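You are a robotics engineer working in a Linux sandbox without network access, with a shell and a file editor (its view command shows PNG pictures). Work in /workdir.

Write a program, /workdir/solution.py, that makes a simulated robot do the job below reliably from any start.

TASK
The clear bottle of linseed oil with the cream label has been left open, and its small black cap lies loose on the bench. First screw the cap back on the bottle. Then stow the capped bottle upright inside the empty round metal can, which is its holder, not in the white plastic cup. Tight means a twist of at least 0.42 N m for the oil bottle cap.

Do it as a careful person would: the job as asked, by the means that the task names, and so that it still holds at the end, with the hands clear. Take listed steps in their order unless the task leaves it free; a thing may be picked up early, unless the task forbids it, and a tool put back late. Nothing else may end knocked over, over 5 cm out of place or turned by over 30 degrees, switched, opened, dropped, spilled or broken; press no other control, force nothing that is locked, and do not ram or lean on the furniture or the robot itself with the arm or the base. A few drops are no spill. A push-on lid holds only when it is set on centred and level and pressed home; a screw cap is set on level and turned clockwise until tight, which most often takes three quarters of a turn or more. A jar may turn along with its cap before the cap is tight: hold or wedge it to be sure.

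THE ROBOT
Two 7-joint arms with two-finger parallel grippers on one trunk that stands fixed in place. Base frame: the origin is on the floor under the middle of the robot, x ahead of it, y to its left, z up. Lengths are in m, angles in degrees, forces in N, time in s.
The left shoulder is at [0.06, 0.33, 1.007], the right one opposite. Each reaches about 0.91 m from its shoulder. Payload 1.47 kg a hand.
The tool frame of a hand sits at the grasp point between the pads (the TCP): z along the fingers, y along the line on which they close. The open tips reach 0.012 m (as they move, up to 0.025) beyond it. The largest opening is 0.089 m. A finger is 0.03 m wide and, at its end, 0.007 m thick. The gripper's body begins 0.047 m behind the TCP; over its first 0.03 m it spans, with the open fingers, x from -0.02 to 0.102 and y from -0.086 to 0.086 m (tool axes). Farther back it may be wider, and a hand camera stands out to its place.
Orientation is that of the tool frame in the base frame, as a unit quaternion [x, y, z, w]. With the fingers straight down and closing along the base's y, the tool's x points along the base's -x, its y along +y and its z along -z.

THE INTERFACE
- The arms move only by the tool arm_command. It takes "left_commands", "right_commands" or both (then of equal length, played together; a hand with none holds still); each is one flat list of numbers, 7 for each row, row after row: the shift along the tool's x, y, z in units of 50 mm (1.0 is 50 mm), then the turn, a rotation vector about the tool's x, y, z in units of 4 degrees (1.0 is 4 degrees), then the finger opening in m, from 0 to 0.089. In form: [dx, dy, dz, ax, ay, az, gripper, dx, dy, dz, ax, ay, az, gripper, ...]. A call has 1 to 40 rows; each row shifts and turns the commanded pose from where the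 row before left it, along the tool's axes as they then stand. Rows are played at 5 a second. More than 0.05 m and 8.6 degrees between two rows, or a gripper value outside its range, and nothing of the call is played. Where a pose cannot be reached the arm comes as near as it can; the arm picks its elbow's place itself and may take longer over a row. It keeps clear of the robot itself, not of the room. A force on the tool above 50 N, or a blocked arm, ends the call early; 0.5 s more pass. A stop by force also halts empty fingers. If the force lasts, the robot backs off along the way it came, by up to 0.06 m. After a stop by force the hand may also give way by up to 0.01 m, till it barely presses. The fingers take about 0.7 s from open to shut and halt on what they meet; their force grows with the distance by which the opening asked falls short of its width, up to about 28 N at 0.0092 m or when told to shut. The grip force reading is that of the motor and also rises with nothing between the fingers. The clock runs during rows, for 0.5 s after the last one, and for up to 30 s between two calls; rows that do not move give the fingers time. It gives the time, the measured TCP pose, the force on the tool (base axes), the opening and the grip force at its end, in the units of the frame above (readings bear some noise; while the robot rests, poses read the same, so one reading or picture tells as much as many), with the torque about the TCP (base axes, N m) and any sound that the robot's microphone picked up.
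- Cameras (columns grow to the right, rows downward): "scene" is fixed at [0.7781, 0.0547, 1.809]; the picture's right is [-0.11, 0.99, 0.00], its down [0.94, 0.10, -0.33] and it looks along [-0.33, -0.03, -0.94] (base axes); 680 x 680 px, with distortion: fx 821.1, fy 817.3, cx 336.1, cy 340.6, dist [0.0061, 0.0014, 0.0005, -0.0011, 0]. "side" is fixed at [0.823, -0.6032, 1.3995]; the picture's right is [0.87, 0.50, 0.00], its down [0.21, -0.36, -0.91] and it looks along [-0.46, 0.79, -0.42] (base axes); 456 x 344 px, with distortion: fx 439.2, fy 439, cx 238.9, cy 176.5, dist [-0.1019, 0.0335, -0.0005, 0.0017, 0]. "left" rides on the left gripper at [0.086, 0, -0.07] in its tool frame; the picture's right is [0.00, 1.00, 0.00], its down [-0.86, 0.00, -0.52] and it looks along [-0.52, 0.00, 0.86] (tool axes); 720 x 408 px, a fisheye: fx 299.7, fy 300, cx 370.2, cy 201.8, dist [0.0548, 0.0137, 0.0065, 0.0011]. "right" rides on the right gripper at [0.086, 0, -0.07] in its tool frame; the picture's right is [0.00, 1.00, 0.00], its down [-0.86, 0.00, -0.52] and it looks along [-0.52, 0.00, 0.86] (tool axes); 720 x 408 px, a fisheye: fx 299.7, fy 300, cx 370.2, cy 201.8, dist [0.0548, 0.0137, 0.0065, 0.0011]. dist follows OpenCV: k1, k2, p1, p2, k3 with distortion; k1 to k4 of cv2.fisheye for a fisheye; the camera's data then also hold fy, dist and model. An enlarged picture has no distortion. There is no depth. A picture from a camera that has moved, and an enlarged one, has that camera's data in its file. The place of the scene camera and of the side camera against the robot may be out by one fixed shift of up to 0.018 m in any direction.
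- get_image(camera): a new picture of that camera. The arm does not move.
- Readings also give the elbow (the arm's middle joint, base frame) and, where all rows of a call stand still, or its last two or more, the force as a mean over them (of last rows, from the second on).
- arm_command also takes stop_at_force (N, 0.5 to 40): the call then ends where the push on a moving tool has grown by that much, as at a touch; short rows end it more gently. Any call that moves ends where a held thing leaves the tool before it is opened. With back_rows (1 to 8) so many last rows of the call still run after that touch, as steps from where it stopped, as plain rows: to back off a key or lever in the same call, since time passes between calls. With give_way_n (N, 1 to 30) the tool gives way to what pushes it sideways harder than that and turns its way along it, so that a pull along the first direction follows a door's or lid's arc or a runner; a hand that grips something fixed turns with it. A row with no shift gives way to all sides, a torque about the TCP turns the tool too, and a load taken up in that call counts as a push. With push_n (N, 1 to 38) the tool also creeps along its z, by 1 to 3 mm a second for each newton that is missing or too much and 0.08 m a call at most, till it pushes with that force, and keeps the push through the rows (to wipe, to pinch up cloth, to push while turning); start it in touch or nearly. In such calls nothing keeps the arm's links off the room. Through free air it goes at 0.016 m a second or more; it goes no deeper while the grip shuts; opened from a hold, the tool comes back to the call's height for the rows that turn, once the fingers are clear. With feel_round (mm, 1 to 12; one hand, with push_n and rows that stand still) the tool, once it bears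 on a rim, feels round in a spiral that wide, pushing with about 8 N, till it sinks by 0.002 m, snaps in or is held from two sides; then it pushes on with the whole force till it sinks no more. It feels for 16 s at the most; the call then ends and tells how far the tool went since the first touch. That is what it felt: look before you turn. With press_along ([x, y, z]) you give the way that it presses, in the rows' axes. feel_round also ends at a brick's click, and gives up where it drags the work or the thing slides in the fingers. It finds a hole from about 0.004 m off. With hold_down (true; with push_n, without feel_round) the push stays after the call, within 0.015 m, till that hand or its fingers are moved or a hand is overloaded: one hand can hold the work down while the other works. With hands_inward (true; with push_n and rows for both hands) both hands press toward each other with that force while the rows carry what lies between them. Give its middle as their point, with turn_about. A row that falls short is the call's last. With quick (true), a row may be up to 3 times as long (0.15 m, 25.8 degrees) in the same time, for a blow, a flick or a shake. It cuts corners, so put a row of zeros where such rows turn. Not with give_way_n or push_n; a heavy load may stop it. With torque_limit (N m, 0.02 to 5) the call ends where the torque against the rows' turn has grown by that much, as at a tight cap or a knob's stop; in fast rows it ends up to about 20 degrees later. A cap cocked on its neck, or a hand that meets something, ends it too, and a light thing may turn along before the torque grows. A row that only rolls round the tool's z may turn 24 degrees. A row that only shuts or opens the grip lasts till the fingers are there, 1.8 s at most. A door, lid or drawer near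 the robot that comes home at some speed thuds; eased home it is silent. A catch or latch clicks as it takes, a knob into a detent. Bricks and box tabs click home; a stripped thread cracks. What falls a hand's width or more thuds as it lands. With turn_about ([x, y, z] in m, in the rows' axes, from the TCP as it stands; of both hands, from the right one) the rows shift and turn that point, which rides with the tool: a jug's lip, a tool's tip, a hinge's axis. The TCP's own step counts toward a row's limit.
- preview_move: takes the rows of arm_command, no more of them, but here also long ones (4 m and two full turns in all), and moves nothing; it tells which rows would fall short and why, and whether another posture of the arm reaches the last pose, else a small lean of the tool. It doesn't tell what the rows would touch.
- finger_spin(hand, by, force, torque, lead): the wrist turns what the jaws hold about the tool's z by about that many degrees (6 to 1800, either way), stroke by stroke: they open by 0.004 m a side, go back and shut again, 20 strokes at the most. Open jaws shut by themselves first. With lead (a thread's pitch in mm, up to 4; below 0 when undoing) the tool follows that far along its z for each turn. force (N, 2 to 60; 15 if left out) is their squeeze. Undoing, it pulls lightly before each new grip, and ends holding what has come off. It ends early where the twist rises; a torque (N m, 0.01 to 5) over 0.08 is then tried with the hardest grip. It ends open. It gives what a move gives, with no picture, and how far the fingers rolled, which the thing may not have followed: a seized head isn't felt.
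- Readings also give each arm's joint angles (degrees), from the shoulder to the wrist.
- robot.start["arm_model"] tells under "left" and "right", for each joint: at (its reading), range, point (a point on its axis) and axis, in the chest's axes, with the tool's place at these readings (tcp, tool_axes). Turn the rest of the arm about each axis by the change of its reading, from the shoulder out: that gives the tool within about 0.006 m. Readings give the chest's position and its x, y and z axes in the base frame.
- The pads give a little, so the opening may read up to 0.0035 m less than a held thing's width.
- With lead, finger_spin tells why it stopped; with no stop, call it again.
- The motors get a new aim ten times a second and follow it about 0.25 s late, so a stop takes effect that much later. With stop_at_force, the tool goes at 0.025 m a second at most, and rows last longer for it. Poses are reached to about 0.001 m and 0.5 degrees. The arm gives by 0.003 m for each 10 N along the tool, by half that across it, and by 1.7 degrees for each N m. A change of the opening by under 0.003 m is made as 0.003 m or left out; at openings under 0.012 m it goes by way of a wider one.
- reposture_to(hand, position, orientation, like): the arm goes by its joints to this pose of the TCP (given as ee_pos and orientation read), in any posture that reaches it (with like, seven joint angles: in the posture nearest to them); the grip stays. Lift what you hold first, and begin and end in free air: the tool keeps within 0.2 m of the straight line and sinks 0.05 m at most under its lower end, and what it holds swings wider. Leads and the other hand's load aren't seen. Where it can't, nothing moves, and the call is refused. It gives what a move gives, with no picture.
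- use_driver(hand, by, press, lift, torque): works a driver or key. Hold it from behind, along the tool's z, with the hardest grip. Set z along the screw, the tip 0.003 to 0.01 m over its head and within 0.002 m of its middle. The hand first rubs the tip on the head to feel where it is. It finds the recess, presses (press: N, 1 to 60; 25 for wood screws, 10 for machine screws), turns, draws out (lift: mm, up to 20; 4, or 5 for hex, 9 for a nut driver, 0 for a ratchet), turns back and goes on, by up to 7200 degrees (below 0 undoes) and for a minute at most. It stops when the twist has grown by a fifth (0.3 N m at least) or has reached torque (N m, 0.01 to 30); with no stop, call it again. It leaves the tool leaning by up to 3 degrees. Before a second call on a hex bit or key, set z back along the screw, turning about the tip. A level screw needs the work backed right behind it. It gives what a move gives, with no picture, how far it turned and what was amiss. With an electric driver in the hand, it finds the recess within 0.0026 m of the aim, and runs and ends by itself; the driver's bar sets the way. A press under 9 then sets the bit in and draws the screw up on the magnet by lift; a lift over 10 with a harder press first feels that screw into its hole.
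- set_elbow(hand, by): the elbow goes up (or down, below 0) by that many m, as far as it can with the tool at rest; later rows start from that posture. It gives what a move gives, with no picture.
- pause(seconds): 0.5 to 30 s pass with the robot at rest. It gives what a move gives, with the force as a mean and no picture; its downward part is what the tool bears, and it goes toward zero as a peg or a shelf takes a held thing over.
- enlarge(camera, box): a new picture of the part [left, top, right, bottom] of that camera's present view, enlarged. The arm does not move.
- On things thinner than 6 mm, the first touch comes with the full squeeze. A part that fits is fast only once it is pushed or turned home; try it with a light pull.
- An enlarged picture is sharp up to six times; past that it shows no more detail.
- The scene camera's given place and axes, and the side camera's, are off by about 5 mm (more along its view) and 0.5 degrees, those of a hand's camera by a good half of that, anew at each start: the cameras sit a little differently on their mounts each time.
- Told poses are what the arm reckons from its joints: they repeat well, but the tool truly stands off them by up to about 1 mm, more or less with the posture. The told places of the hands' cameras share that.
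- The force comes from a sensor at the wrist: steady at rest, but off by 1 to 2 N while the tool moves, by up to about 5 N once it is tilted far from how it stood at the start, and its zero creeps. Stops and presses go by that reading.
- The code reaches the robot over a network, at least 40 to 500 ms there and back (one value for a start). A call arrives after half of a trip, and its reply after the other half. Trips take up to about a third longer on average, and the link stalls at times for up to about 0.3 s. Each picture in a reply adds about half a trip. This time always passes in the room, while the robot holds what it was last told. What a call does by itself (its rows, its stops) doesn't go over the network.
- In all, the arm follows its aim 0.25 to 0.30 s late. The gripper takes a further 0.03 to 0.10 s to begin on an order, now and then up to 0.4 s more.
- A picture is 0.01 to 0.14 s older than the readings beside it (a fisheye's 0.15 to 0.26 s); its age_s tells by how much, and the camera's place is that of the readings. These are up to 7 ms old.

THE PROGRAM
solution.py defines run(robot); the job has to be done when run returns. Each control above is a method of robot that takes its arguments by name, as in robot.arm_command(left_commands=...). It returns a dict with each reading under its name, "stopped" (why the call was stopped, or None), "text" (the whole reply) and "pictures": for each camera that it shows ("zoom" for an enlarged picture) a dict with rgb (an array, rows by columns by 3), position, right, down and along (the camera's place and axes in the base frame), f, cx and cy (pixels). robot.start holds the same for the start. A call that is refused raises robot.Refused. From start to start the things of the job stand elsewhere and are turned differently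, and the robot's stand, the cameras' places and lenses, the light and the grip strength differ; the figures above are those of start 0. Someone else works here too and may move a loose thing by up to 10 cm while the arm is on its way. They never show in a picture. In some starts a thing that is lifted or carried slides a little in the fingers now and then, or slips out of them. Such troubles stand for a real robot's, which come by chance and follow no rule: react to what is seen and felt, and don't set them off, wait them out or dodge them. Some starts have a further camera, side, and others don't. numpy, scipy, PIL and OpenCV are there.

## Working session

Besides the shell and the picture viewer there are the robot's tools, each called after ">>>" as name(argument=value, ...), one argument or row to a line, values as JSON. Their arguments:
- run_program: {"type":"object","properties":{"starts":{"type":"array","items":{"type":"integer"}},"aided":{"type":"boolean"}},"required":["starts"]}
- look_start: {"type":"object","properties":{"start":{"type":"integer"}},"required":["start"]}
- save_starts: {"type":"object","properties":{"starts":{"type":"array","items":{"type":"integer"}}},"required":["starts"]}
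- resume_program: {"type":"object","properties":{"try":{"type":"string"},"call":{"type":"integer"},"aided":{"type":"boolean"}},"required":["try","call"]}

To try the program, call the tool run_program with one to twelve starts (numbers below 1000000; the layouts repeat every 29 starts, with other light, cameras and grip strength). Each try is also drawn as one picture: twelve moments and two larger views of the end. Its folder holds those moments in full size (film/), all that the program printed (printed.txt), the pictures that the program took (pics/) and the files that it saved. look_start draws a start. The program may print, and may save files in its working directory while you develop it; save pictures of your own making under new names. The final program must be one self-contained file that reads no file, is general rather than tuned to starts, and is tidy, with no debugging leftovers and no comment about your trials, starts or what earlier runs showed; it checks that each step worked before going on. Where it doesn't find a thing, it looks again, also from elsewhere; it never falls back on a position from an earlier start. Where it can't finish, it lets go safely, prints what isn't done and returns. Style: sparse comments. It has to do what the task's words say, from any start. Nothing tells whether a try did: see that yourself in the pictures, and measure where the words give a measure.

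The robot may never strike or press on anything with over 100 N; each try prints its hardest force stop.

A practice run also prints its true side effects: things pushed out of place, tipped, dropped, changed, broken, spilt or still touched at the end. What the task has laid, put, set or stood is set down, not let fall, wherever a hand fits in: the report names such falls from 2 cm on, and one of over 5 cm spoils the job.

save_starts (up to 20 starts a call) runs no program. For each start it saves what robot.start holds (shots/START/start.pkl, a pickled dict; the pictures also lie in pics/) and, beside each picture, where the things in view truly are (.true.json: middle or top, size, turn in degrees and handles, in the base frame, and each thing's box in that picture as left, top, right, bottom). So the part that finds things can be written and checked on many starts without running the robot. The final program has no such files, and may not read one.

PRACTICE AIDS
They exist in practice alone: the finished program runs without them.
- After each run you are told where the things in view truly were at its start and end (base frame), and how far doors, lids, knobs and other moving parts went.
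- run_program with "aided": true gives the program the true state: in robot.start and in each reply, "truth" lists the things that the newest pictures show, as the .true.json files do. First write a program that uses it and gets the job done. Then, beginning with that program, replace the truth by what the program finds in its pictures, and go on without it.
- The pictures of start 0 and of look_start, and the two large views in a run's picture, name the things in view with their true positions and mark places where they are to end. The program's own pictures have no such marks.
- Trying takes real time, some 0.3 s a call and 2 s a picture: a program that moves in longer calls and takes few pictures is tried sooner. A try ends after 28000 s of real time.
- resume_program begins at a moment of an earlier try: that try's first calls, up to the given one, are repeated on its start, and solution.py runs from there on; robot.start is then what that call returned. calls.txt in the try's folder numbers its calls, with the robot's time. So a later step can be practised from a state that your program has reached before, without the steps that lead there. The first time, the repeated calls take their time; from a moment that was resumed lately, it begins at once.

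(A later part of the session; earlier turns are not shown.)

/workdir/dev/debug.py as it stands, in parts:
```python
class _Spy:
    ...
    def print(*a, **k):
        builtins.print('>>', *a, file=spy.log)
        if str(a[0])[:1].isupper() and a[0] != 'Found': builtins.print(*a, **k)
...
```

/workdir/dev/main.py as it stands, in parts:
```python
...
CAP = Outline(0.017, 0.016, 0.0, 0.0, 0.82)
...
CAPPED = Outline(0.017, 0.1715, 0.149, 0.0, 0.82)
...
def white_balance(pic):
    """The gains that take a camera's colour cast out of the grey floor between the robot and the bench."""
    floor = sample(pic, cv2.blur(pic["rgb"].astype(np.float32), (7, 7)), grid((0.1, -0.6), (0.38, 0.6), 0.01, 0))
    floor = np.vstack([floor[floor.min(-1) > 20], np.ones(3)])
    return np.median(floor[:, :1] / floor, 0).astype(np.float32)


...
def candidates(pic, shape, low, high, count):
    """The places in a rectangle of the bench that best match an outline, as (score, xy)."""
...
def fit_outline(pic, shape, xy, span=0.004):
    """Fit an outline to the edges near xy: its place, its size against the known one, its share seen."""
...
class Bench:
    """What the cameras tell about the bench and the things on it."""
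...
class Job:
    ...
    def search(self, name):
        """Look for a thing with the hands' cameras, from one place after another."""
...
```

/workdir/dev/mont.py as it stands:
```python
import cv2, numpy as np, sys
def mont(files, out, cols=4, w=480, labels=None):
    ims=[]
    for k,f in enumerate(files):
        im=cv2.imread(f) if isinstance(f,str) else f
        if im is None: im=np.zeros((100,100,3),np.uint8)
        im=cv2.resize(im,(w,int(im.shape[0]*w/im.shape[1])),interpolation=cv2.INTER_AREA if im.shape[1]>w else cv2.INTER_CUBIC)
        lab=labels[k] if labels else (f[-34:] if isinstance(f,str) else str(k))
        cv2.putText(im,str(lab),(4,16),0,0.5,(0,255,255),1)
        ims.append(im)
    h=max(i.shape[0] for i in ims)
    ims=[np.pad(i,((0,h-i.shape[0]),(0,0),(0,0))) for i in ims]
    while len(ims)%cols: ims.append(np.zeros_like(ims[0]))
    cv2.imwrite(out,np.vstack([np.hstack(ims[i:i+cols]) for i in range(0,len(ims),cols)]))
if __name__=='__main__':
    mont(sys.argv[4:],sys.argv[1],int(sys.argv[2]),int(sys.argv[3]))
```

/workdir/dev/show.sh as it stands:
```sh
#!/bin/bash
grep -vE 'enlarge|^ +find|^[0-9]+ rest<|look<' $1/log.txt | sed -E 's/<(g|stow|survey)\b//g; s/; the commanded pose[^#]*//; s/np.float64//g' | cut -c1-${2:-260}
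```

```bash
cd /workdir; grep -m14 -E '^ +find|survey \(' runs/048_start352/log.txt | cut -c1-150; echo; dev/show.sh runs/048_start356 250 | grep -B2 -A1 -E 'Setback|cap depth 0.0[13]' ; echo; dev/show.sh runs/048_start364 200 | grep -E 'Setback|>> survey|look_down'; python3 - <<'E'
import glob,re
m=0
for f in glob.glob('runs/04[68]*/log.txt'):
    for l in open(f):
        r=re.search(r' F\[(.*?)\]',l)
        if r:
            F=sum(float(v)**2 for v in r[1].split(','))**.5
            if F>12: print(f,round(F),l[:90])
        if 'out of reach' in l: print(f,l[:260])
E
```

```text
   find scene r0.045 h0.090 -> ([0.5191, -0.2504], [1.019, 0.667, 0.0])
   find scene r0.038 h0.075 -> ([0.6797, -0.0507], [1.018, 1.0, 0.0])
   find scene r0.0168 h0.151 -> ([0.7761, 0.1511], [1.028, 0.806, 0.083])
   find scene r0.017 h0.016 -> None
   find left r0.017 h0.016 -> None
   find left r0.017 h0.016 -> None
   find right r0.017 h0.016 -> None
   find right r0.017 h0.016 -> None
   find left r0.017 h0.016 -> ([0.5963, 0.1983], [0.972, 1.0, 0.0])
>> survey ({'can': [0.519, -0.25], 'cup': [0.68, -0.051], 'bottle': [0.776, 0.151], 'cap': [0.596, 0.198]}, np.float64(0.47600000000000015), {})
   find left r0.0168 h0.151 -> ([0.7725, 0.146], [0.991, 0.875, 0.035])
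   find left r0.0168 h0.151 -> ([0.7727, 0.1464], [0.98, 0.986, 0.007])
   find left r0.0168 h0.151 -> ([0.773, 0.1463], [1.013, 0.91, 0.035])
   find scene r0.045 h0.090 -> ([0.5192, -0.2505], [1.018, 0.653, 0.0])

70 move<seat_cap  t95.2 l [0.5492,0.2513,1.1144] F[0.4,-0.4,0.0] w0.0333 g28.1 q[29,4,-20,88,1,88,99]  #cap[0.549,0.246,1.086]^0
71 move<seat_cap  t97.0 l [0.5302,0.0764,1.1149] F[0.0,-0.1,0.4] w0.0333 g28.1 q[43,13,-18,77,4,90,147]  #cap[0.533,0.072,1.086]^1
>> cap depth 0.0338 edge 0.2008
>> Setback: the cap has slid in the fingers
75 move<take_back<clear_hand  t100.5 l [0.5297,0.0764,1.1156] F[0.1,-0.1,0.1] w0.0333 g28.0 q[43,13,-18,76,4,91,147]  #bottle[0.53,0.077,0.964]^0 #cap[0.533,0.072,1.087]^0
76 move<take_back<clear_hand  t102.5 l [0.5461,0.2262,1.1143] F[0.2,0.1,0.5] w0.0 g22.5 q[34,5,-24,87,2,88,132] heard: thud | stopped in row 8 (left hand): the held thing left the tool#bottle[0.53,0.076,0.964]^0 #cap[0.723,0.318,0.905]^76
>> Setback: stopped in row 8 (left hand): the held thing left the tool
78 set_grip<let_go<withdraw<park<clear_hand  t105.5 l [0.5465,0.2263,1.1144] F[0.0,0.3,0.4] w0.089 g0.1 q[34,5,-24,87,2,88,132] 

>> survey ({'can': [0.566, -0.409], 'cup': [0.626, -0.055], 'bottle': [0.654, 0.16], 'cap': [0.546, 0.196]}, (0.4240000000000001), {})
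>> Setback: stopped in row 5 (right hand): the held thing left the tool
143 travel<look_down<find_fallen<locate  t238.2 r [0.8699,-0.2027,1.1552] F[-1.2,-0.5,-0.4] w0.089 g0.0 q[6,43,7,48,-6,39,2] 
151 travel<look_down<search  t249.4 r [0.515,-0.4109,1.1543] F[-1.0,-1.1,0.3] w0.089 g0.2 q[-15,-35,4,141,7,25,-5] 
157 travel<look_down<find_fallen<locate<search  t256.3 r [0.697,-0.5135,1.1535] F[-0.8,-1.0,-0.2] w0.089 g0.0 q[-20,5,4,105,0,21,0] 
163 travel<look_down<search  t266.5 l [0.5202,0.0805,1.1551] F[0.2,-0.4,0.3] w0.089 g0.2 q[11,-23,16,131,16,22,-12] 
171 travel<look_down<find_fallen<locate<search  t278.9 r [0.4518,-0.0956,1.1558] F[-2.3,-0.3,-0.1] w0.089 g0.1 q[20,-37,10,141,15,26,-11] 
178 travel<look_down<find_fallen<locate<search  t290.4 l [0.8457,0.3698,1.1534] F[0.1,-0.6,-0.3] w0.089 g0.1 q[-7,32,7,67,-6,32,3] 
183 travel<look_down<find_fallen<locate<search  t298.5 r [0.5578,-0.5132,1.153] F[-1.4,-0.9,0.2] w0.089 g0.1 q[-16,-21,-4,131,-3,20,2] 
189 travel<look_down<search  t309.6 r [0.5207,-0.0822,1.1549] F[-1.9,-0.2,-0.5] w0.089 g0.0 q[17,-23,11,132,11,21,-8] 
197 travel<look_down<find_fallen<locate<search  t321.8 l [0.4546,0.1086,1.1548] F[-0.2,-0.6,0.2] w0.089 g0.1 q[16,-38,12,142,18,26,-13] 
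204 travel<look_down<find_fallen<locate<search  t332.3 r [0.7411,-0.4856,1.153] F[-1.0,-0.9,-0.1] w0.089 g0.2 q[-9,12,-4,95,2,24,-2] 
211 travel<look_down<search  t341.1 l [0.5197,0.3507,1.1549] F[0.3,-0.5,0.2] w0.089 g0.0 q[-8,-36,5,141,7,25,-5] 
217 travel<look_down<find_fallen<locate<search  t348.0 l [0.8577,0.4326,1.1548] F[-0.2,-0.5,-0.8] w0.089 g0.0 q[-9,37,3,58,-2,35,1] 
223 travel<look_down<search  t357.2 r [0.5201,-0.3514,1.1544] F[-1.0,-1.0,0.4] w0.089 g0.0 q[2,-35,-4,141,-6,25,4] 
>> survey ({'can': [0.566, -0.409], 'cup': [0.626, -0.055], 'bottle': [0.546, -0.272]}, (0.4240000000000001), {})
>> Setback: stopped in row 5 (right hand): the held thing left the tool
>> survey ({'can': [0.566, -0.409], 'cup': [0.626, -0.055], 'bottle': [0.55, -0.282]}, (0.4240000000000001), {})
runs/046_start348/log.txt 30 move<withdraw<move_bottle<bring_bottle  t39.3 l [0.57,0.0809,0.9911] F[-0.1,-0.2,0.5] w0.0884 g0.0 q[51,1,-24,124,176,7,-176] left hand out of reach,approached as far as the arm can: row 1 (row 1: joint 5,7 at its end (1 is at the shoulder); short by 0.009 
runs/046_start348/log.txt 112 travel<reach_bottle<pick_bottle<stow  t165.1 r [0.6129,-0.1719,1.1287] F[-0.4,0.3,-0.6] w0.0888 g0.0 q[149,-84,-43,85,89,-82,-176] right hand out of reach,approached as far as the arm can: row 10 (row 10: joint 7 at its end (1 is at the shoulder); short by
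runs/046_start331/log.txt 34 park<travel<calibrate_left_camera<g<hold_bottle  t60.9 l [0.4204,0.3307,1.2104] F[-0.8,0.4,0.7] w0.0887 g0.0 q[-174,26,172,104,-176,-57,171] left hand out of reach,approached as far as the arm can: row 8 (row 8: joint 1,5 at its end (1 is at the shoulder); 
runs/046_start350/log.txt 13 71 seat_cap  t119.5 l [0.4993,0.0646,1.0653] F[7.1,8.5,6.6] w0.0332 g27.3 q[37,6,-6,94,0,8
```

```bash
cd /workdir; cat > /tmp/t.py <<'E'
import sys, json, glob, os, numpy as np
from PIL import Image
sys.path.insert(0,'/workdir/dev')
from main import *
def load(f):
    p=json.load(open(f[:-4]+'.json')); p['rgb']=np.array(Image.open(f).convert('RGB')).astype(np.float32); p['position']=np.array(p['position']); return p
out=[]
for d,k,shape,off in (('runs/048_start352',1,CAP,4),('runs/048_start364',5,CAPPED,3)):
    g=white_balance(load(d+'/pics/000_scene.png')); f=sorted(glob.glob(d+'/pics/*scene.png'))[k]
    p=load(f); p['rgb']*=g
    c=candidates(p,shape,Bench.LOW,Bench.FAR,6); print(f,g,[(round(s,2),xy.round(3).tolist()) for s,xy in c])
    z=d+'/pics/%03d_zoom.png'%(int(os.path.basename(f)[:3])+off); v=load(z); v['rgb']*=g
    xy=c[0][1]; cc=candidates(v,shape,xy-0.012,xy+0.012,1)[0]; print(z,cc,fit_outline(v,shape,cc[1]))
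    out+=[f,z]
os.system('rm -f /tmp/m.png; python3 dev/mont.py /tmp/m.png 4 380 '+' '.join(out))
E
python3 /tmp/t.py
```

```text
runs/048_start352/pics/009_scene.png [1.        1.0465964 1.1208386] [(1.0, [0.602, 0.187]), (0.68, [0.969, 0.067]), (0.67, [0.968, 0.007]), (0.55, [0.789, -0.446]), (0.51, [0.932, -0.223]), (0.51, [0.93, -0.188])]
runs/048_start352/pics/013_zoom.png (0.0, array([0.5895, 0.175 ])) Fit(xy=array([0.5895, 0.175 ]), scale=1.0, share=0.0, against=1.0)
runs/048_start364/pics/161_scene.png [1.        1.0344027 1.1028947] [(1.0, [0.552, -0.283]), (0.81, [0.861, 0.088]), (0.8, [0.861, 0.049]), (0.6, [0.894, -0.116]), (0.58, [0.837, -0.116]), (0.56, [0.549, -0.349])]
runs/048_start364/pics/164_zoom.png (0.9999998211860657, array([ 0.552, -0.284])) Fit(xy=array([ 0.55325699, -0.28200091]), scale=np.float64(0.9588408533198579), share=np.float64(0.9027777777777778), against=np.float64(0.09722222222222222))
```

View /tmp/m.png

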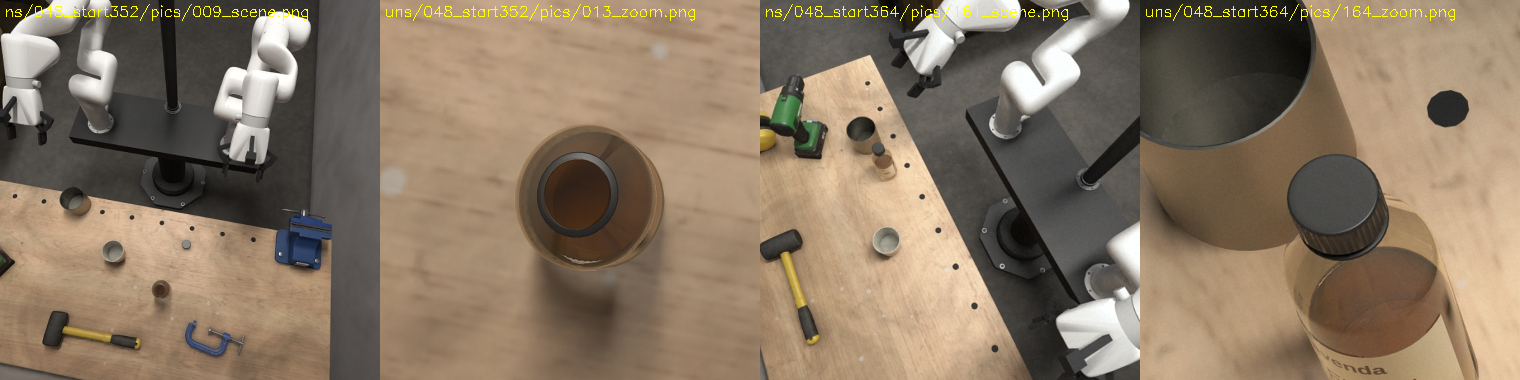

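```bash
cd /workdir && cat dev/build.sh && wc -l dev/p*.py && cat dev/p1_vision.py
```

```text
#!/bin/bash
cd /workdir; cat dev/p1_vision.py dev/p2_arm.py dev/p3_job.py > dev/main.py
if [ "$1" = clean ]; then cp dev/main.py solution.py; else cat dev/main.py $2 dev/debug.py > solution.py; fi
python3 -m py_compile solution.py
   211 dev/p1_vision.py
   162 dev/p1_vision_v2.py
   203 dev/p1_vision_v3.py
   211 dev/p1_vision_v4.py
   348 dev/p2_arm.py
   275 dev/p2_arm_v1.py
   310 dev/p2_arm_v2.py
   338 dev/p2_arm_v3.py
   348 dev/p2_arm_v4.py
   532 dev/p3_job.py
   345 dev/p3_job_v1.py
   373 dev/p3_job_v2.py
   535 dev/p3_job_v3.py
   532 dev/p3_job_v4.py
     8 dev/picof.py
    11 dev/postures.py
  4742 total
"""Screw the cap on the linseed oil bottle and stand the bottle in the metal can.

The left hand brings the open bottle to the front of the bench. The right hand holds it
there while the left hand screws the cap on, and then carries it into the can.
"""
from collections import namedtuple

import cv2
import numpy as np
from scipy import ndimage
from scipy.spatial.transform import Rotation

BENCH = 0.88
UP = np.array([0.0, 0.0, 1.0])

# An upright round outline: outer radius, upper and lower edge over the bench, inner radius
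# of a ring, and the share of blue to take from red so that it stands out from the wood.
Outline = namedtuple("Outline", "radius top low inner blue")
CAP = Outline(0.017, 0.016, 0.0, 0.0, 0.82)
COLLAR = Outline(0.0168, 0.151, 0.149, 0.0138, 0.82)
CAPPED = Outline(0.017, 0.1715, 0.149, 0.0, 0.82)
CAN = Outline(0.045, 0.09, 0.09, 0.0, 1.0)
CUP = Outline(0.038, 0.075, 0.075, 0.0, 1.0)


def at(xy, height):
    return np.array([xy[0], xy[1], BENCH + height])


def apart(a, b):
    return float(np.hypot(a[0] - b[0], a[1] - b[1]))


def circle(count):
    angles = np.arange(count) * 2 * np.pi / count
    return np.stack([np.cos(angles), np.sin(angles), np.zeros(count)], 1)


def project(pic, points):
    d = np.asarray(points, float) - pic["position"]
    x, y, z = d @ pic["right"], d @ pic["down"], d @ pic["along"]
    k = pic.get("dist")
    if pic.get("model") == "fisheye":
        r = np.hypot(x, y) + 1e-12
        t = np.arctan2(r, z)
        scale = t * np.polyval([k[3], k[2], k[1], k[0], 1], t * t) / r
        a, b = x * scale, y * scale
    else:
        z = np.maximum(z, 1e-3)
        a, b = x / z, y / z
        if k is not None:
            r2 = np.minimum(a * a + b * b, 2.0)
            gain = np.polyval([k[4], k[1], k[0], 1], r2)
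            a, b = (a * gain + 2 * k[2] * a * b + k[3] * (r2 + 2 * a * a),
                    b * gain + 2 * k[3] * a * b + k[2] * (r2 + 2 * b * b))
    return np.stack([pic["cx"] + pic["f"] * a, pic["cy"] + pic.get("fy", pic["f"]) * b], -1)


def sample(pic, image, points):
    uv = np.clip(project(pic, points), -1e4, 1e4).astype(np.float32)
    return cv2.remap(image, uv[..., 0], uv[..., 1], cv2.INTER_LINEAR, borderValue=(np.nan,) * 4)


def grid(low, high, step, height):
    x, y = np.meshgrid(np.arange(low[0], high[0], step), np.arange(low[1], high[1], step), indexing="ij")
    return np.stack([x, y, np.full_like(x, BENCH + height)], -1)


def white_balance(pic):
    """The gains that take a camera's colour cast out of the grey floor between the robot and the bench."""
    floor = sample(pic, cv2.blur(pic["rgb"].astype(np.float32), (7, 7)), grid((0.1, -0.6), (0.38, 0.6), 0.01, 0))
    floor = np.vstack([floor[floor.min(-1) > 20], np.ones(3)])
    return np.median(floor[:, :1] / floor, 0).astype(np.float32)


def warmth(pic, blue):
    """About 1 on wood and oil, about 0 on anything black, grey or white."""
    warm = cv2.GaussianBlur(pic["rgb"][..., 0] - blue * pic["rgb"][..., 2], (0, 0), 0.6)
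    return warm / max(float(np.percentile(warm[::4, ::4], 85)), 15.0)


def painted(pic, points, size):
    """Where a square of that many grid points holds blue or green, as only the tools on the bench do."""
    red, green, blue = np.moveaxis(sample(pic, cv2.GaussianBlur(pic["rgb"], (0, 0), 1.2), points), -1, 0)
    coloured = np.maximum(blue - red, 2 * (green - red)) > 0.12 * (red + green + blue + 30)
    return cv2.blur(coloured.astype(np.float32), (size, size)) > 0.2


def candidates(pic, shape, low, high, count):
    """The places in a rectangle of the bench that best match an outline, as (score, xy)."""
    step, pad = 0.0015, 40
    points = grid(np.subtract(low, pad * step), np.add(high, pad * step), step, shape.top)
    warm = warmth(pic, shape.blue)
    upper = sample(pic, warm, points)
    lower = sample(pic, warm, points - UP * (shape.top - shape.low)) if shape.low < shape.top else upper
    places = points[pad:-pad, pad:-pad]
    to_camera = (pic["position"] - places).astype(np.float32)

    def shifted(plane, offset):
        i, j = pad + np.rint(offset[:2] / step).astype(int)
        return plane[i:i + places.shape[0], j:j + places.shape[1]]

    score = np.zeros(places.shape[:2], np.float32)
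    normals = circle(28)
    for n in normals:
        beyond = n * (shape.radius + 0.003)
        outside = np.where(to_camera @ n > 0, shifted(lower, beyond), shifted(upper, beyond))
        if shape.inner:
            body = shifted(upper, n * (shape.radius + shape.inner) / 2)
            contrast = 2 * (np.minimum(outside, shifted(upper, n * (shape.inner - 0.003))) - body)
        else:
            body = np.maximum(shifted(upper, n * (shape.radius - 0.003)), shifted(upper, n * (shape.radius - 0.009)))
            contrast = outside - body
        score += np.nan_to_num(np.clip(contrast / 0.4, -0.3, 1)) / len(normals)
    score[painted(pic, places, int(1.4 * shape.radius / step))] = 0
    found = []
    for _ in range(count):
        i, j = np.unravel_index(np.argmax(score), score.shape)
        found.append((float(score[i, j]), places[i, j, :2]))
        cv2.circle(score, (int(j), int(i)), int(1.5 * shape.radius / step), -1.0, -1)
    return found


Fit = namedtuple("Fit", "xy scale share against")


def fit_outline(pic, shape, xy, span=0.004):
    """Fit an outline to the edges near xy: its place, its size against the known one, its share seen."""
    middle = at(xy, shape.top)
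    pixel = np.linalg.norm(middle - pic["position"]) / pic["f"]
    step = max(pixel / 2, shape.radius / 170)
    blur = max(pixel, shape.radius / 70)
    warm = cv2.GaussianBlur(warmth(pic, shape.blue - 0.27 * (shape.low < shape.top)), (0, 0), 0.7 * blur / pixel)
    normals = circle(72)
    sides = np.ones(len(normals))
    if shape.inner:
        normals, sides = np.vstack([normals, normals]), np.r_[sides, -sides]
    radii = np.where(sides > 0, shape.radius, shape.inner)
    drop = (sides * (normals @ (pic["position"] - middle) - radii) > 0) * (shape.top - shape.low)
    half = int((1.5 * span + 0.1 * shape.radius + 4 * blur) / step)
    offsets = np.arange(-half, half + 1) * step
    points = middle + normals[:, None] * (radii[:, None] + offsets)[..., None] - (drop[:, None] * UP)[:, None]
    profiles = sample(pic, warm, points)
    slope = ndimage.gaussian_filter1d(profiles, 0.7 * blur / step, axis=1, order=1)
    edges = np.nan_to_num(slope * sides[:, None] * 3 * blur / step).clip(0)

    rows = np.arange(len(normals))
    model = np.c_[normals[:, :2], radii]
    shifts = np.arange(-span, span + 1e-9, max(blur, span / 14))
    guesses = np.stack(np.meshgrid(shifts, shifts, np.arange(-0.09, 0.091, 0.015)), -1).reshape(-1, 3)
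    votes = np.tanh(edges / 0.25)[rows, half + np.rint(guesses @ model.T / step).astype(int)]
    best = guesses[np.argmax(votes.sum(1))]
    window = np.arange(-int(2.5 * blur / step), int(2.5 * blur / step) + 1)
    for _ in range(3):
        columns = (half + np.rint(model @ best / step).astype(int)[:, None] + window).clip(0, 2 * half)
        peaks = columns[rows, np.argmax(edges[rows[:, None], columns], 1)]
        good = (edges[rows, peaks] > 0.08) & (np.abs(offsets[peaks] - model @ best) < 1.5 * blur)
        if good.sum() < 10:
            return Fit(middle[:2], 1.0, 0.0, 1.0)
        best = np.linalg.lstsq(model[good], offsets[peaks][good], rcond=None)[0]
    wood = np.nan_to_num(profiles[rows[:, None], columns]).max(1) > 0.45
    return Fit(middle[:2] + best[:2], 1 + best[2], good.mean(), (wood & ~good).mean())


def place_by_size(pic, shape, fit):
    """Where the top of a fitted outline is in space, going by how large it looks."""
    return pic["position"] + (at(fit.xy, shape.top) - pic["position"]) / fit.scale


def blackness(pic, points):
    red, _, blue = np.moveaxis(sample(pic, cv2.GaussianBlur(pic["rgb"], (0, 0), 0.8), points), -1, 0)
    colour = (red - blue) / (red + 10)
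    return (colour < 0.5 * np.nanmedian(colour)) & (red < 0.75 * np.nanmedian(red))


def black_spots(pic, low, high):
    """The middles of black patches that are larger than a hole in the bench and not much larger than the cap."""
    step = 0.002
    points = grid(low, high, step, 0.0)
    black = ndimage.binary_opening(blackness(pic, points) & ~painted(pic, points, 12), iterations=2)
    count, _, stats, middles = cv2.connectedComponentsWithStats(np.uint8(black))
    return [low + step * middles[i, ::-1] for i in range(1, count)
            if 3.5e-4 < stats[i, cv2.CC_STAT_AREA] * step ** 2 < 15e-4 and stats[i, 2:4].max() * step < 0.07]


def lying_cap(pic, near, height):
    """A cap on its side is an oblong from straight above: its place and its heading away from any oil, or None."""
    points = grid(near - 0.06, near + 0.06, 0.001, height)
    black = blackness(pic, points).astype(np.float32)
    offsets = grid((-0.025, -0.025), (0.0255, 0.0255), 0.001, 0)[..., :2]
    matches = []
    for x, y, _ in circle(120)[:60]:
        beyond = (np.abs(offsets @ [[x, -y], [y, x]]) - [CAP.top / 2, CAP.radius]).max(-1)
        body, margin = beyond < -0.0005, (beyond > 0.0005) & (beyond < 0.004)
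        pattern = np.float32(body / body.sum() - margin / margin.sum())
        _, score, _, (j, i) = cv2.minMaxLoc(cv2.matchTemplate(black, pattern, cv2.TM_CCORR))
        matches.append((score, points[i + 25, j + 25], np.array([x, y, 0])))
    score, middle, axis = max(matches, key=lambda match: match[0])
    beside = sample(pic, pic["rgb"], middle + np.outer([-1, 1], np.linspace(0.022, 0.045, 20))[..., None] * axis)
    yellow = np.nansum(beside @ [-1, 2, -1] / (beside.sum(-1) + 30), 1)
    axis *= 1 if yellow[0] > yellow[1] else -1
    return (middle[:2], np.degrees(np.arctan2(axis[1], axis[0]))) if score > 0.72 else None


def held_cap_depth(pic, tcp):
    """How far under the TCP the lower edge of the held cap is, by where its black top ends."""
    away = np.arctan2(*(tcp - pic["position"])[1::-1]) + np.linspace(-0.4, 0.4, 9)
    rim = tcp + (CAP.radius - 0.001) * np.stack([np.cos(away), np.sin(away), 0 * away], 1)
    depths = np.arange(0.026, -0.006, -0.0002)
    light = np.median(sample(pic, pic["rgb"].mean(2), rim[:, None] - depths[:, None] * UP), 0)
    return CAP.top + depths[np.argmax(light > 1.5 * light[:10].mean() + 8)]
```

```bash
cd /workdir && cat dev/p2_arm.py
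```

```text
class Setback(Exception):
    """A step went wrong; the job lets go, looks at the bench afresh and goes on from there."""


OPEN = 0.089
HIGH = 0.235
DOWN = 90.0
SLANT = 27.0
WIDTH = {"bottle": 0.0588, "cap": 0.0332}
EASY_POSTURE = [0, -53, 0, 138, 0, 50, 0]

# The open hand as balls (x, y, z, radius) in the tool frame. The last eight cover the wrist at any roll.
HAND = np.array(
    [(0, s * y, z, r) for s in (-1, 1) for y, z, r in (
        (0.05, 0.0, 0.018), (0.052, -0.03, 0.018), (0.075, -0.07, 0.015), (0.025, -0.075, 0.03), (0.015, -0.12, 0.038))]
    + [(0, 0, -0.17, 0.05), (-0.035, 0, -0.106, 0.03), (0.094, 0, -0.085, 0.022)]
    + [(0.105 * x, 0.105 * y, -0.25, 0.045) for x, y, _ in circle(8)])

# A hand camera's right, down and along as columns, in the tool frame.
HAND_CAMERA = np.array([[0, -0.86, -0.52], [1, 0, 0], [0, -0.52, 0.86]])


def attitude(yaw, pitch):
    """Tool axes as columns, for fingers that point along yaw and pitch below level, camera side up."""
    yaw, pitch = np.broadcast_arrays(np.radians(yaw), np.radians(pitch))
    x = np.stack([np.cos(yaw) * np.sin(pitch), np.sin(yaw) * np.sin(pitch), np.cos(pitch)], -1)
    z = np.stack([np.cos(yaw) * np.cos(pitch), np.sin(yaw) * np.cos(pitch), -np.sin(pitch)], -1)
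    return np.stack([x, np.cross(z, x), z], -1)


def pointing(yaw, pitch):
    return attitude(yaw, pitch)[..., 2]


def near_angle(angle, to):
    return to + (angle - to + 180) % 360 - 180


class Arm:
    def __init__(self, robot, name):
        self.robot, self.name = robot, name
        self.side = 1 if name == "left" else -1
        self.shoulder = np.add(robot.start["chest position"], robot.start["arm_model"][name]["point"][0])
        self.home = at((0.42, self.side * 0.33), 0.33)
        self.grip, self.load = OPEN, None
        self.reply = robot.start
        self.aim_as_measured()

    def read(self, what):
        return np.array(self.reply[f"{self.name}_{what}"], float)

    @property
    def position(self):
        return self.read("ee_pos")

    @property
    def height(self):
        return self.position[2] - BENCH

    @property
    def width(self):
        return float(self.read("gripper_width"))

    @property
    def joints(self):
        return self.read("joint angles")

    def bearing(self, xy):
        return np.degrees(np.arctan2(xy[1] - self.shoulder[1], xy[0] - self.shoulder[0]))

    def aim_as_measured(self):
        self.aim = self.position
        self.axes = Rotation.from_quat(self.read("orientation")).as_matrix()
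        joints = self.joints
        wound = self.bearing(self.aim) + self.side * (joints[6] + joints[4] * np.cos(np.radians(joints[5])))
        self.yaw = near_angle(np.degrees(np.arctan2(self.axes[0, 1], -self.axes[1, 1])), wound)
        self.pitch = np.degrees(np.arctan2(-self.axes[2, 2], self.axes[2, 0]))

    def stretch(self, positions, yaw, pitch):
        """Metres by which poses are too far out, and too close in for comfort."""
        z = pointing(yaw, pitch)
        wrist = positions - 0.247 * z - self.shoulder
        along, length = (wrist * z).sum(-1), np.linalg.norm(wrist, axis=-1)
        across = np.sqrt(np.maximum(length ** 2 - along ** 2, 0))
        return np.maximum(np.hypot(along, across - 0.076) - 0.635, 0), np.maximum(0.3 - length, 0)

    def overreach(self, positions):
        """Metres by which positions lie inside the room that the other arm parks in."""
        return -self.side * positions[..., 1] - 0.2

    def drawn_in(self, position, yaw, pitch):
        """A position, or the first one within reach on the level way from it toward the shoulder."""
        way = position - np.arange(0, 0.3, 0.005)[:, None] * pointing(self.bearing(position), 0)
        return way[np.argmin(self.stretch(way, yaw, pitch)[0])]

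    def play(self, rows, **options):
        """Play rows; tells why they were stopped, or None."""
        for first in range(0, len(rows), 40):
            flat = [float(value) for row in rows[first:first + 40] for value in (*row, self.grip)]
            self.reply = self.robot.arm_command(**{f"{self.name}_commands": flat}, **options)
            if self.reply["stopped"] or "push_n" in options:
                self.aim_as_measured()
            if self.reply["stopped"]:
                return self.reply["stopped"]
        return None

    def head_for(self, position, yaw=None, pitch=None, step=0.04, **options):
        if self.overreach(position) > max(self.overreach(self.aim), 0) + 0.001:
            raise Setback(f"the {self.name} hand would come too near the other arm")
        yaw = self.yaw if yaw is None else yaw
        pitch = self.pitch if pitch is None else pitch
        turn = np.hypot(yaw - self.yaw, pitch - self.pitch)
        count = int(max(np.linalg.norm(position - self.aim) / step, turn / 7)) + 1
        way = np.linspace([*self.aim, self.yaw, self.pitch], [*position, yaw, pitch], count + 1)[1:]
        rows = []
        for *point, self.yaw, self.pitch in way:
            axes = attitude(self.yaw, self.pitch)
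            spin = Rotation.from_matrix(self.axes.T @ axes).as_rotvec(degrees=True)
            rows.append([*(self.axes.T @ (point - self.aim) / 0.05), *(spin / 4)])
            self.aim, self.axes = np.array(point), axes
        return self.play(rows, **options)

    def move(self, position, yaw=None, pitch=None, step=0.04, slack=0.006, **options):
        stopped = self.head_for(position, yaw, pitch, step, **options)
        if not stopped and np.linalg.norm(self.position - position) > 0.004:
            self.rest()
            self.aim_as_measured()
            stopped = self.head_for(position, yaw, pitch, step, **options)
        missed = np.linalg.norm(self.position - position)
        if missed > 0.004:
            self.aim_as_measured()
        if stopped or missed > slack:
            raise Setback(stopped or f"the {self.name} hand fell short of its aim")

    def lower(self, height, step, force):
        """Go straight down; tells whether something was touched before that height."""
        return bool(self.head_for(at(self.aim, height), step=step, stop_at_force=force))

    def rest(self):
        self.reply = self.robot.pause(seconds=0.5)

    def set_grip(self, width):
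        self.grip = width
        self.play([[0] * 6] * 2)

    def clasp(self, name):
        """Ease the fingers on to a thing, then squeeze."""
        self.load = name
        self.set_grip(WIDTH[name] + 0.006)
        self.set_grip(0.0)
        self.check_grip()

    def holds(self):
        return self.load is not None and abs(self.width - WIDTH[self.load]) < 0.0035

    def check_grip(self):
        if not self.holds():
            raise Setback(f"the {self.load} is not held as it should be")

    def let_go(self):
        if self.load:
            self.set_grip(OPEN if self.load == "bottle" or not self.holds() else self.width + 0.018)
            self.load = None

    def withdraw(self):
        """Open the fingers and take them up and away from what they were round."""
        self.let_go()
        if self.height < HIGH - 0.01:
            if self.pitch < 70:
                self.move(self.aim - 0.05 * pointing(self.yaw, self.pitch), step=0.015, slack=0.02)
            pitch = np.clip(self.pitch, SLANT, DOWN)
            above = self.drawn_in(at(self.aim, max(self.height, HIGH)), self.yaw, pitch)
            self.move(above, pitch=pitch, step=0.025, slack=0.02)

    def astray(self):
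        turn = Rotation.from_quat(self.read("orientation")).inv() * Rotation.from_matrix(self.axes)
        return np.linalg.norm(self.position - self.aim) > 0.006 or turn.magnitude() > 0.03

    def travel(self, position, yaw, pitch):
        """Take the empty hand to a pose by a way above everything on the bench."""
        self.withdraw()
        if pitch > 70 and (abs(self.joints[0]) > 120 or abs(self.joints[4]) > 80):
            self.park()
        above = self.drawn_in(at(position, max(position[2] - BENCH, HIGH)), yaw, pitch)
        if self.head_for(above, yaw, pitch) or self.astray():
            self.aim_as_measured()
            self.park()
            self.move(above, yaw, pitch)
        if position[2] < above[2] - 0.001:
            self.move(position, step=0.025)

    def from_home(self):
        return np.linalg.norm(self.position - self.home)

    def park(self):
        """Go out of the way, and undo any twist that the arm has worked itself into."""
        pitch = 45.0
        self.withdraw()
        self.grip = OPEN
        if self.from_home() > 0.01:
            self.head_for(self.home, pitch=max(self.pitch, pitch))
        if abs(self.yaw) + abs(self.pitch - pitch) > 3:
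            self.head_for(self.home, 0.0, pitch)
        if self.astray() or np.abs(self.joints - EASY_POSTURE).max() > 12:
            self.untwist([self.home + [x, 0, z] for x in (0, 0.05, 0.1) for z in (0, -0.04)], attitude(0, pitch))
        if self.from_home() > 0.02:
            self.move(self.home)

    def untwist(self, positions, axes):
        for position in positions:
            try:
                self.robot.reposture_to(hand=self.name, position=position.tolist(), like=EASY_POSTURE,
                                        orientation=Rotation.from_matrix(axes).as_quat().tolist())
                break
            except self.robot.Refused:
                continue
        self.rest()
        self.aim_as_measured()


# Radius and height of each thing as an obstacle.
BULK = {"bottle": (0.03, 0.172), "cap": (0.019, 0.034), "can": (0.045, 0.09), "cup": (0.038, 0.075)}


class Bench:
    """What the cameras tell about the bench and the things on it."""

    LOW, FAR, CELL = np.array([0.3, -0.8]), np.array([1.05, 0.7]), 0.004

    def __init__(self, robot):
        self.robot = robot
        self.shape = {"bottle": COLLAR, "cap": CAP, "can": CAN, "cup": CUP}
        self.place = {}
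        self.mount = {camera: np.zeros(3) for camera in ("scene", "left", "right")}
        self.gains = {camera: white_balance(robot.start["pictures"][camera]) for camera in self.mount}
        self.edge = self.free = None

    @staticmethod
    def camera_axes(pic):
        return np.stack([pic["right"], pic["down"], pic["along"]], 1)

    def corrected(self, pic, camera):
        return dict(pic, camera=camera, rgb=pic["rgb"] * self.gains[camera],
                    position=pic["position"] + self.camera_axes(pic) @ self.mount[camera])

    def look(self, camera):
        return self.corrected(self.robot.get_image(camera=camera)["pictures"][camera], camera)

    def enlarge(self, pic, point, radius):
        uv = project(pic, point + radius * circle(12))
        size = np.array(pic["rgb"].shape[1::-1])
        half = np.clip(np.ptp(uv, axis=0).max() / 2, 45, size.min() / 2 - 1)
        middle = np.clip(uv.mean(0), half, size - half)
        reply = self.robot.enlarge(camera=pic["camera"], box=[int(v) for v in (*(middle - half), *(middle + half))])
        return self.corrected(reply["pictures"]["zoom"], pic["camera"])

    def find(self, pic, shape, near=None, radius=0.13):
        """The fit of an outline near a place, or anywhere on the bench; None where it is not seen."""
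        low, high = (self.LOW, self.FAR) if near is None else (near[:2] - radius, near[:2] + radius)
        for score, xy in candidates(pic, shape, low, high, 6 if near is None else 3):
            if score < (0.17 if shape.inner else 0.4):
                break
            view = pic
            distance = np.linalg.norm(at(xy, shape.top) - pic["position"])
            if shape.radius * pic["f"] / distance < (60 if shape.inner else 28):
                view = self.enlarge(pic, at(xy, shape.top), shape.radius + 0.025)
                xy = candidates(view, shape, xy - 0.012, xy + 0.012, 1)[0][1]
            fit = fit_outline(view, shape, xy)
            if abs(fit.scale - 1.01) < 0.04 + 0.012 / distance and fit.share > 0.42 and fit.against < 0.2 * fit.share:
                return fit
        return None

    def update(self, name, pic, near, radius):
        """Look for a thing and note its place; tells whether it is seen."""
        fit = self.find(pic, self.shape[name], near, radius)
        if fit:
            self.place[name] = fit.xy
        return fit is not None

    def align_scene_camera(self):
        """The hands' cameras know their places better than the scene camera does."""
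        pictures = {camera: self.corrected(self.robot.start["pictures"][camera], camera) for camera in self.mount}
        shifts = []
        for shape in self.shape.values():
            xy = candidates(pictures["scene"], shape, self.LOW, self.FAR, 1)[0][1]
            xy = fit_outline(pictures["scene"], shape, xy).xy
            for hand in ("left", "right"):
                score, seen = candidates(pictures[hand], shape, xy - 0.035, xy + 0.035, 1)[0]
                if score > 0.7:
                    shifts.append(fit_outline(pictures[hand], shape, seen).xy - xy)
        if len(shifts) > 1:
            self.mount["scene"] = self.camera_axes(pictures["scene"]).T @ [*np.median(shifts, 0), 0]

    def find_edge(self, pic):
        points = grid(self.LOW, self.FAR, self.CELL, 0.0)
        warm = sample(pic, warmth(pic, 0.8), points)
        rise = np.nansum(np.clip(warm[4:] - warm[:-4], -0.5, 0.8), axis=1)
        self.edge = points[2 + np.argmax(ndimage.gaussian_filter1d(rise, 1)), 0, 0]

    def map_clutter(self, pic):
        """Find how far each spot of the bench is from whatever lies about besides the known things."""
        points = grid(self.LOW, self.FAR, self.CELL, 0.0)
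        rgb = sample(pic, cv2.GaussianBlur(pic["rgb"], (0, 0), 1.0), points)
        tint = -np.diff(rgb, axis=-1) / (rgb.sum(-1, keepdims=True) + 30)
        wood = np.median(tint[sample(pic, warmth(pic, 0.8), points) > 0.6], 0)
        other = np.linalg.norm(tint - wood, axis=-1) > 0.7 * np.linalg.norm(wood)
        other &= (rgb[..., 0] < 230) & (points[..., 0] > self.edge + 0.02)
        for name, xy in self.place.items():
            radius, height = BULK[name]
            for level in np.linspace(0, height, 6):
                ray = pic["position"] + (points - pic["position"]) * (1 - level / (pic["position"][2] - BENCH))
                other &= np.linalg.norm(ray[..., :2] - xy, axis=-1) > radius + 0.012
        other = ndimage.binary_opening(other, np.ones((6, 6)))
        self.free = ndimage.distance_transform_edt(~other) * self.CELL if other.any() else np.ones(other.shape)

    def clutter_gap(self, points):
        cells = np.clip(np.rint((points[..., :2] - self.LOW) / self.CELL).astype(int), 0, np.array(self.free.shape) - 1)
        return self.free[cells[..., 0], cells[..., 1]]

    def gap(self, points, things):
        """Distance from points to the nearest of some things."""
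        gap = np.ones(points.shape[:-1])
        for name, xy in things.items():
            radius, height = BULK[name]
            beside, above = np.linalg.norm(points[..., :2] - xy, axis=-1) - radius, points[..., 2] - BENCH - height
            gap = np.minimum(gap, np.hypot(beside.clip(0), above.clip(0)) + np.maximum(beside, above).clip(None, 0))
        return gap

    def others(self, *names):
        return {name: xy for name, xy in self.place.items() if name not in names}

    def footing_cost(self, points, radius, things):
        """0 where a round thing has ample room on the bench; over 1 where it has none."""
        room = np.minimum(self.gap(points * [1, 1, 0] + BENCH * UP, things), self.clutter_gap(points))
        return (1 - (np.minimum(room, points[..., 0] - self.edge) - radius - 0.005) / 0.025).clip(0)

    def pose_cost(self, arm, positions, yaw, pitch, things):
        """0 for poses with ample room and reach; over 1 where the hand would hit something or fall short."""
        balls = positions[..., None, :] + HAND[:, :3] @ np.swapaxes(attitude(yaw, pitch), -1, -2)
        room = (self.gap(balls, things) - HAND[:, 3]).min(-1)
        over_bench = np.hypot((self.edge - balls[..., 0]).clip(0), (balls[..., 2] - BENCH).clip(0)) - HAND[:, 3]
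        room = np.minimum(room, over_bench[..., -8:].min(-1))
        clutter = (0.03 + HAND[:, 3] - self.clutter_gap(balls)).clip(0).mean(-1)
        too_far, too_close = arm.stretch(positions, yaw, pitch)
        too_far += (arm.overreach(positions) + 0.02).clip(0)
        return (1 - room / 0.03).clip(0) ** 2 + 10 * clutter + 100 * too_far + 4 * too_close
```

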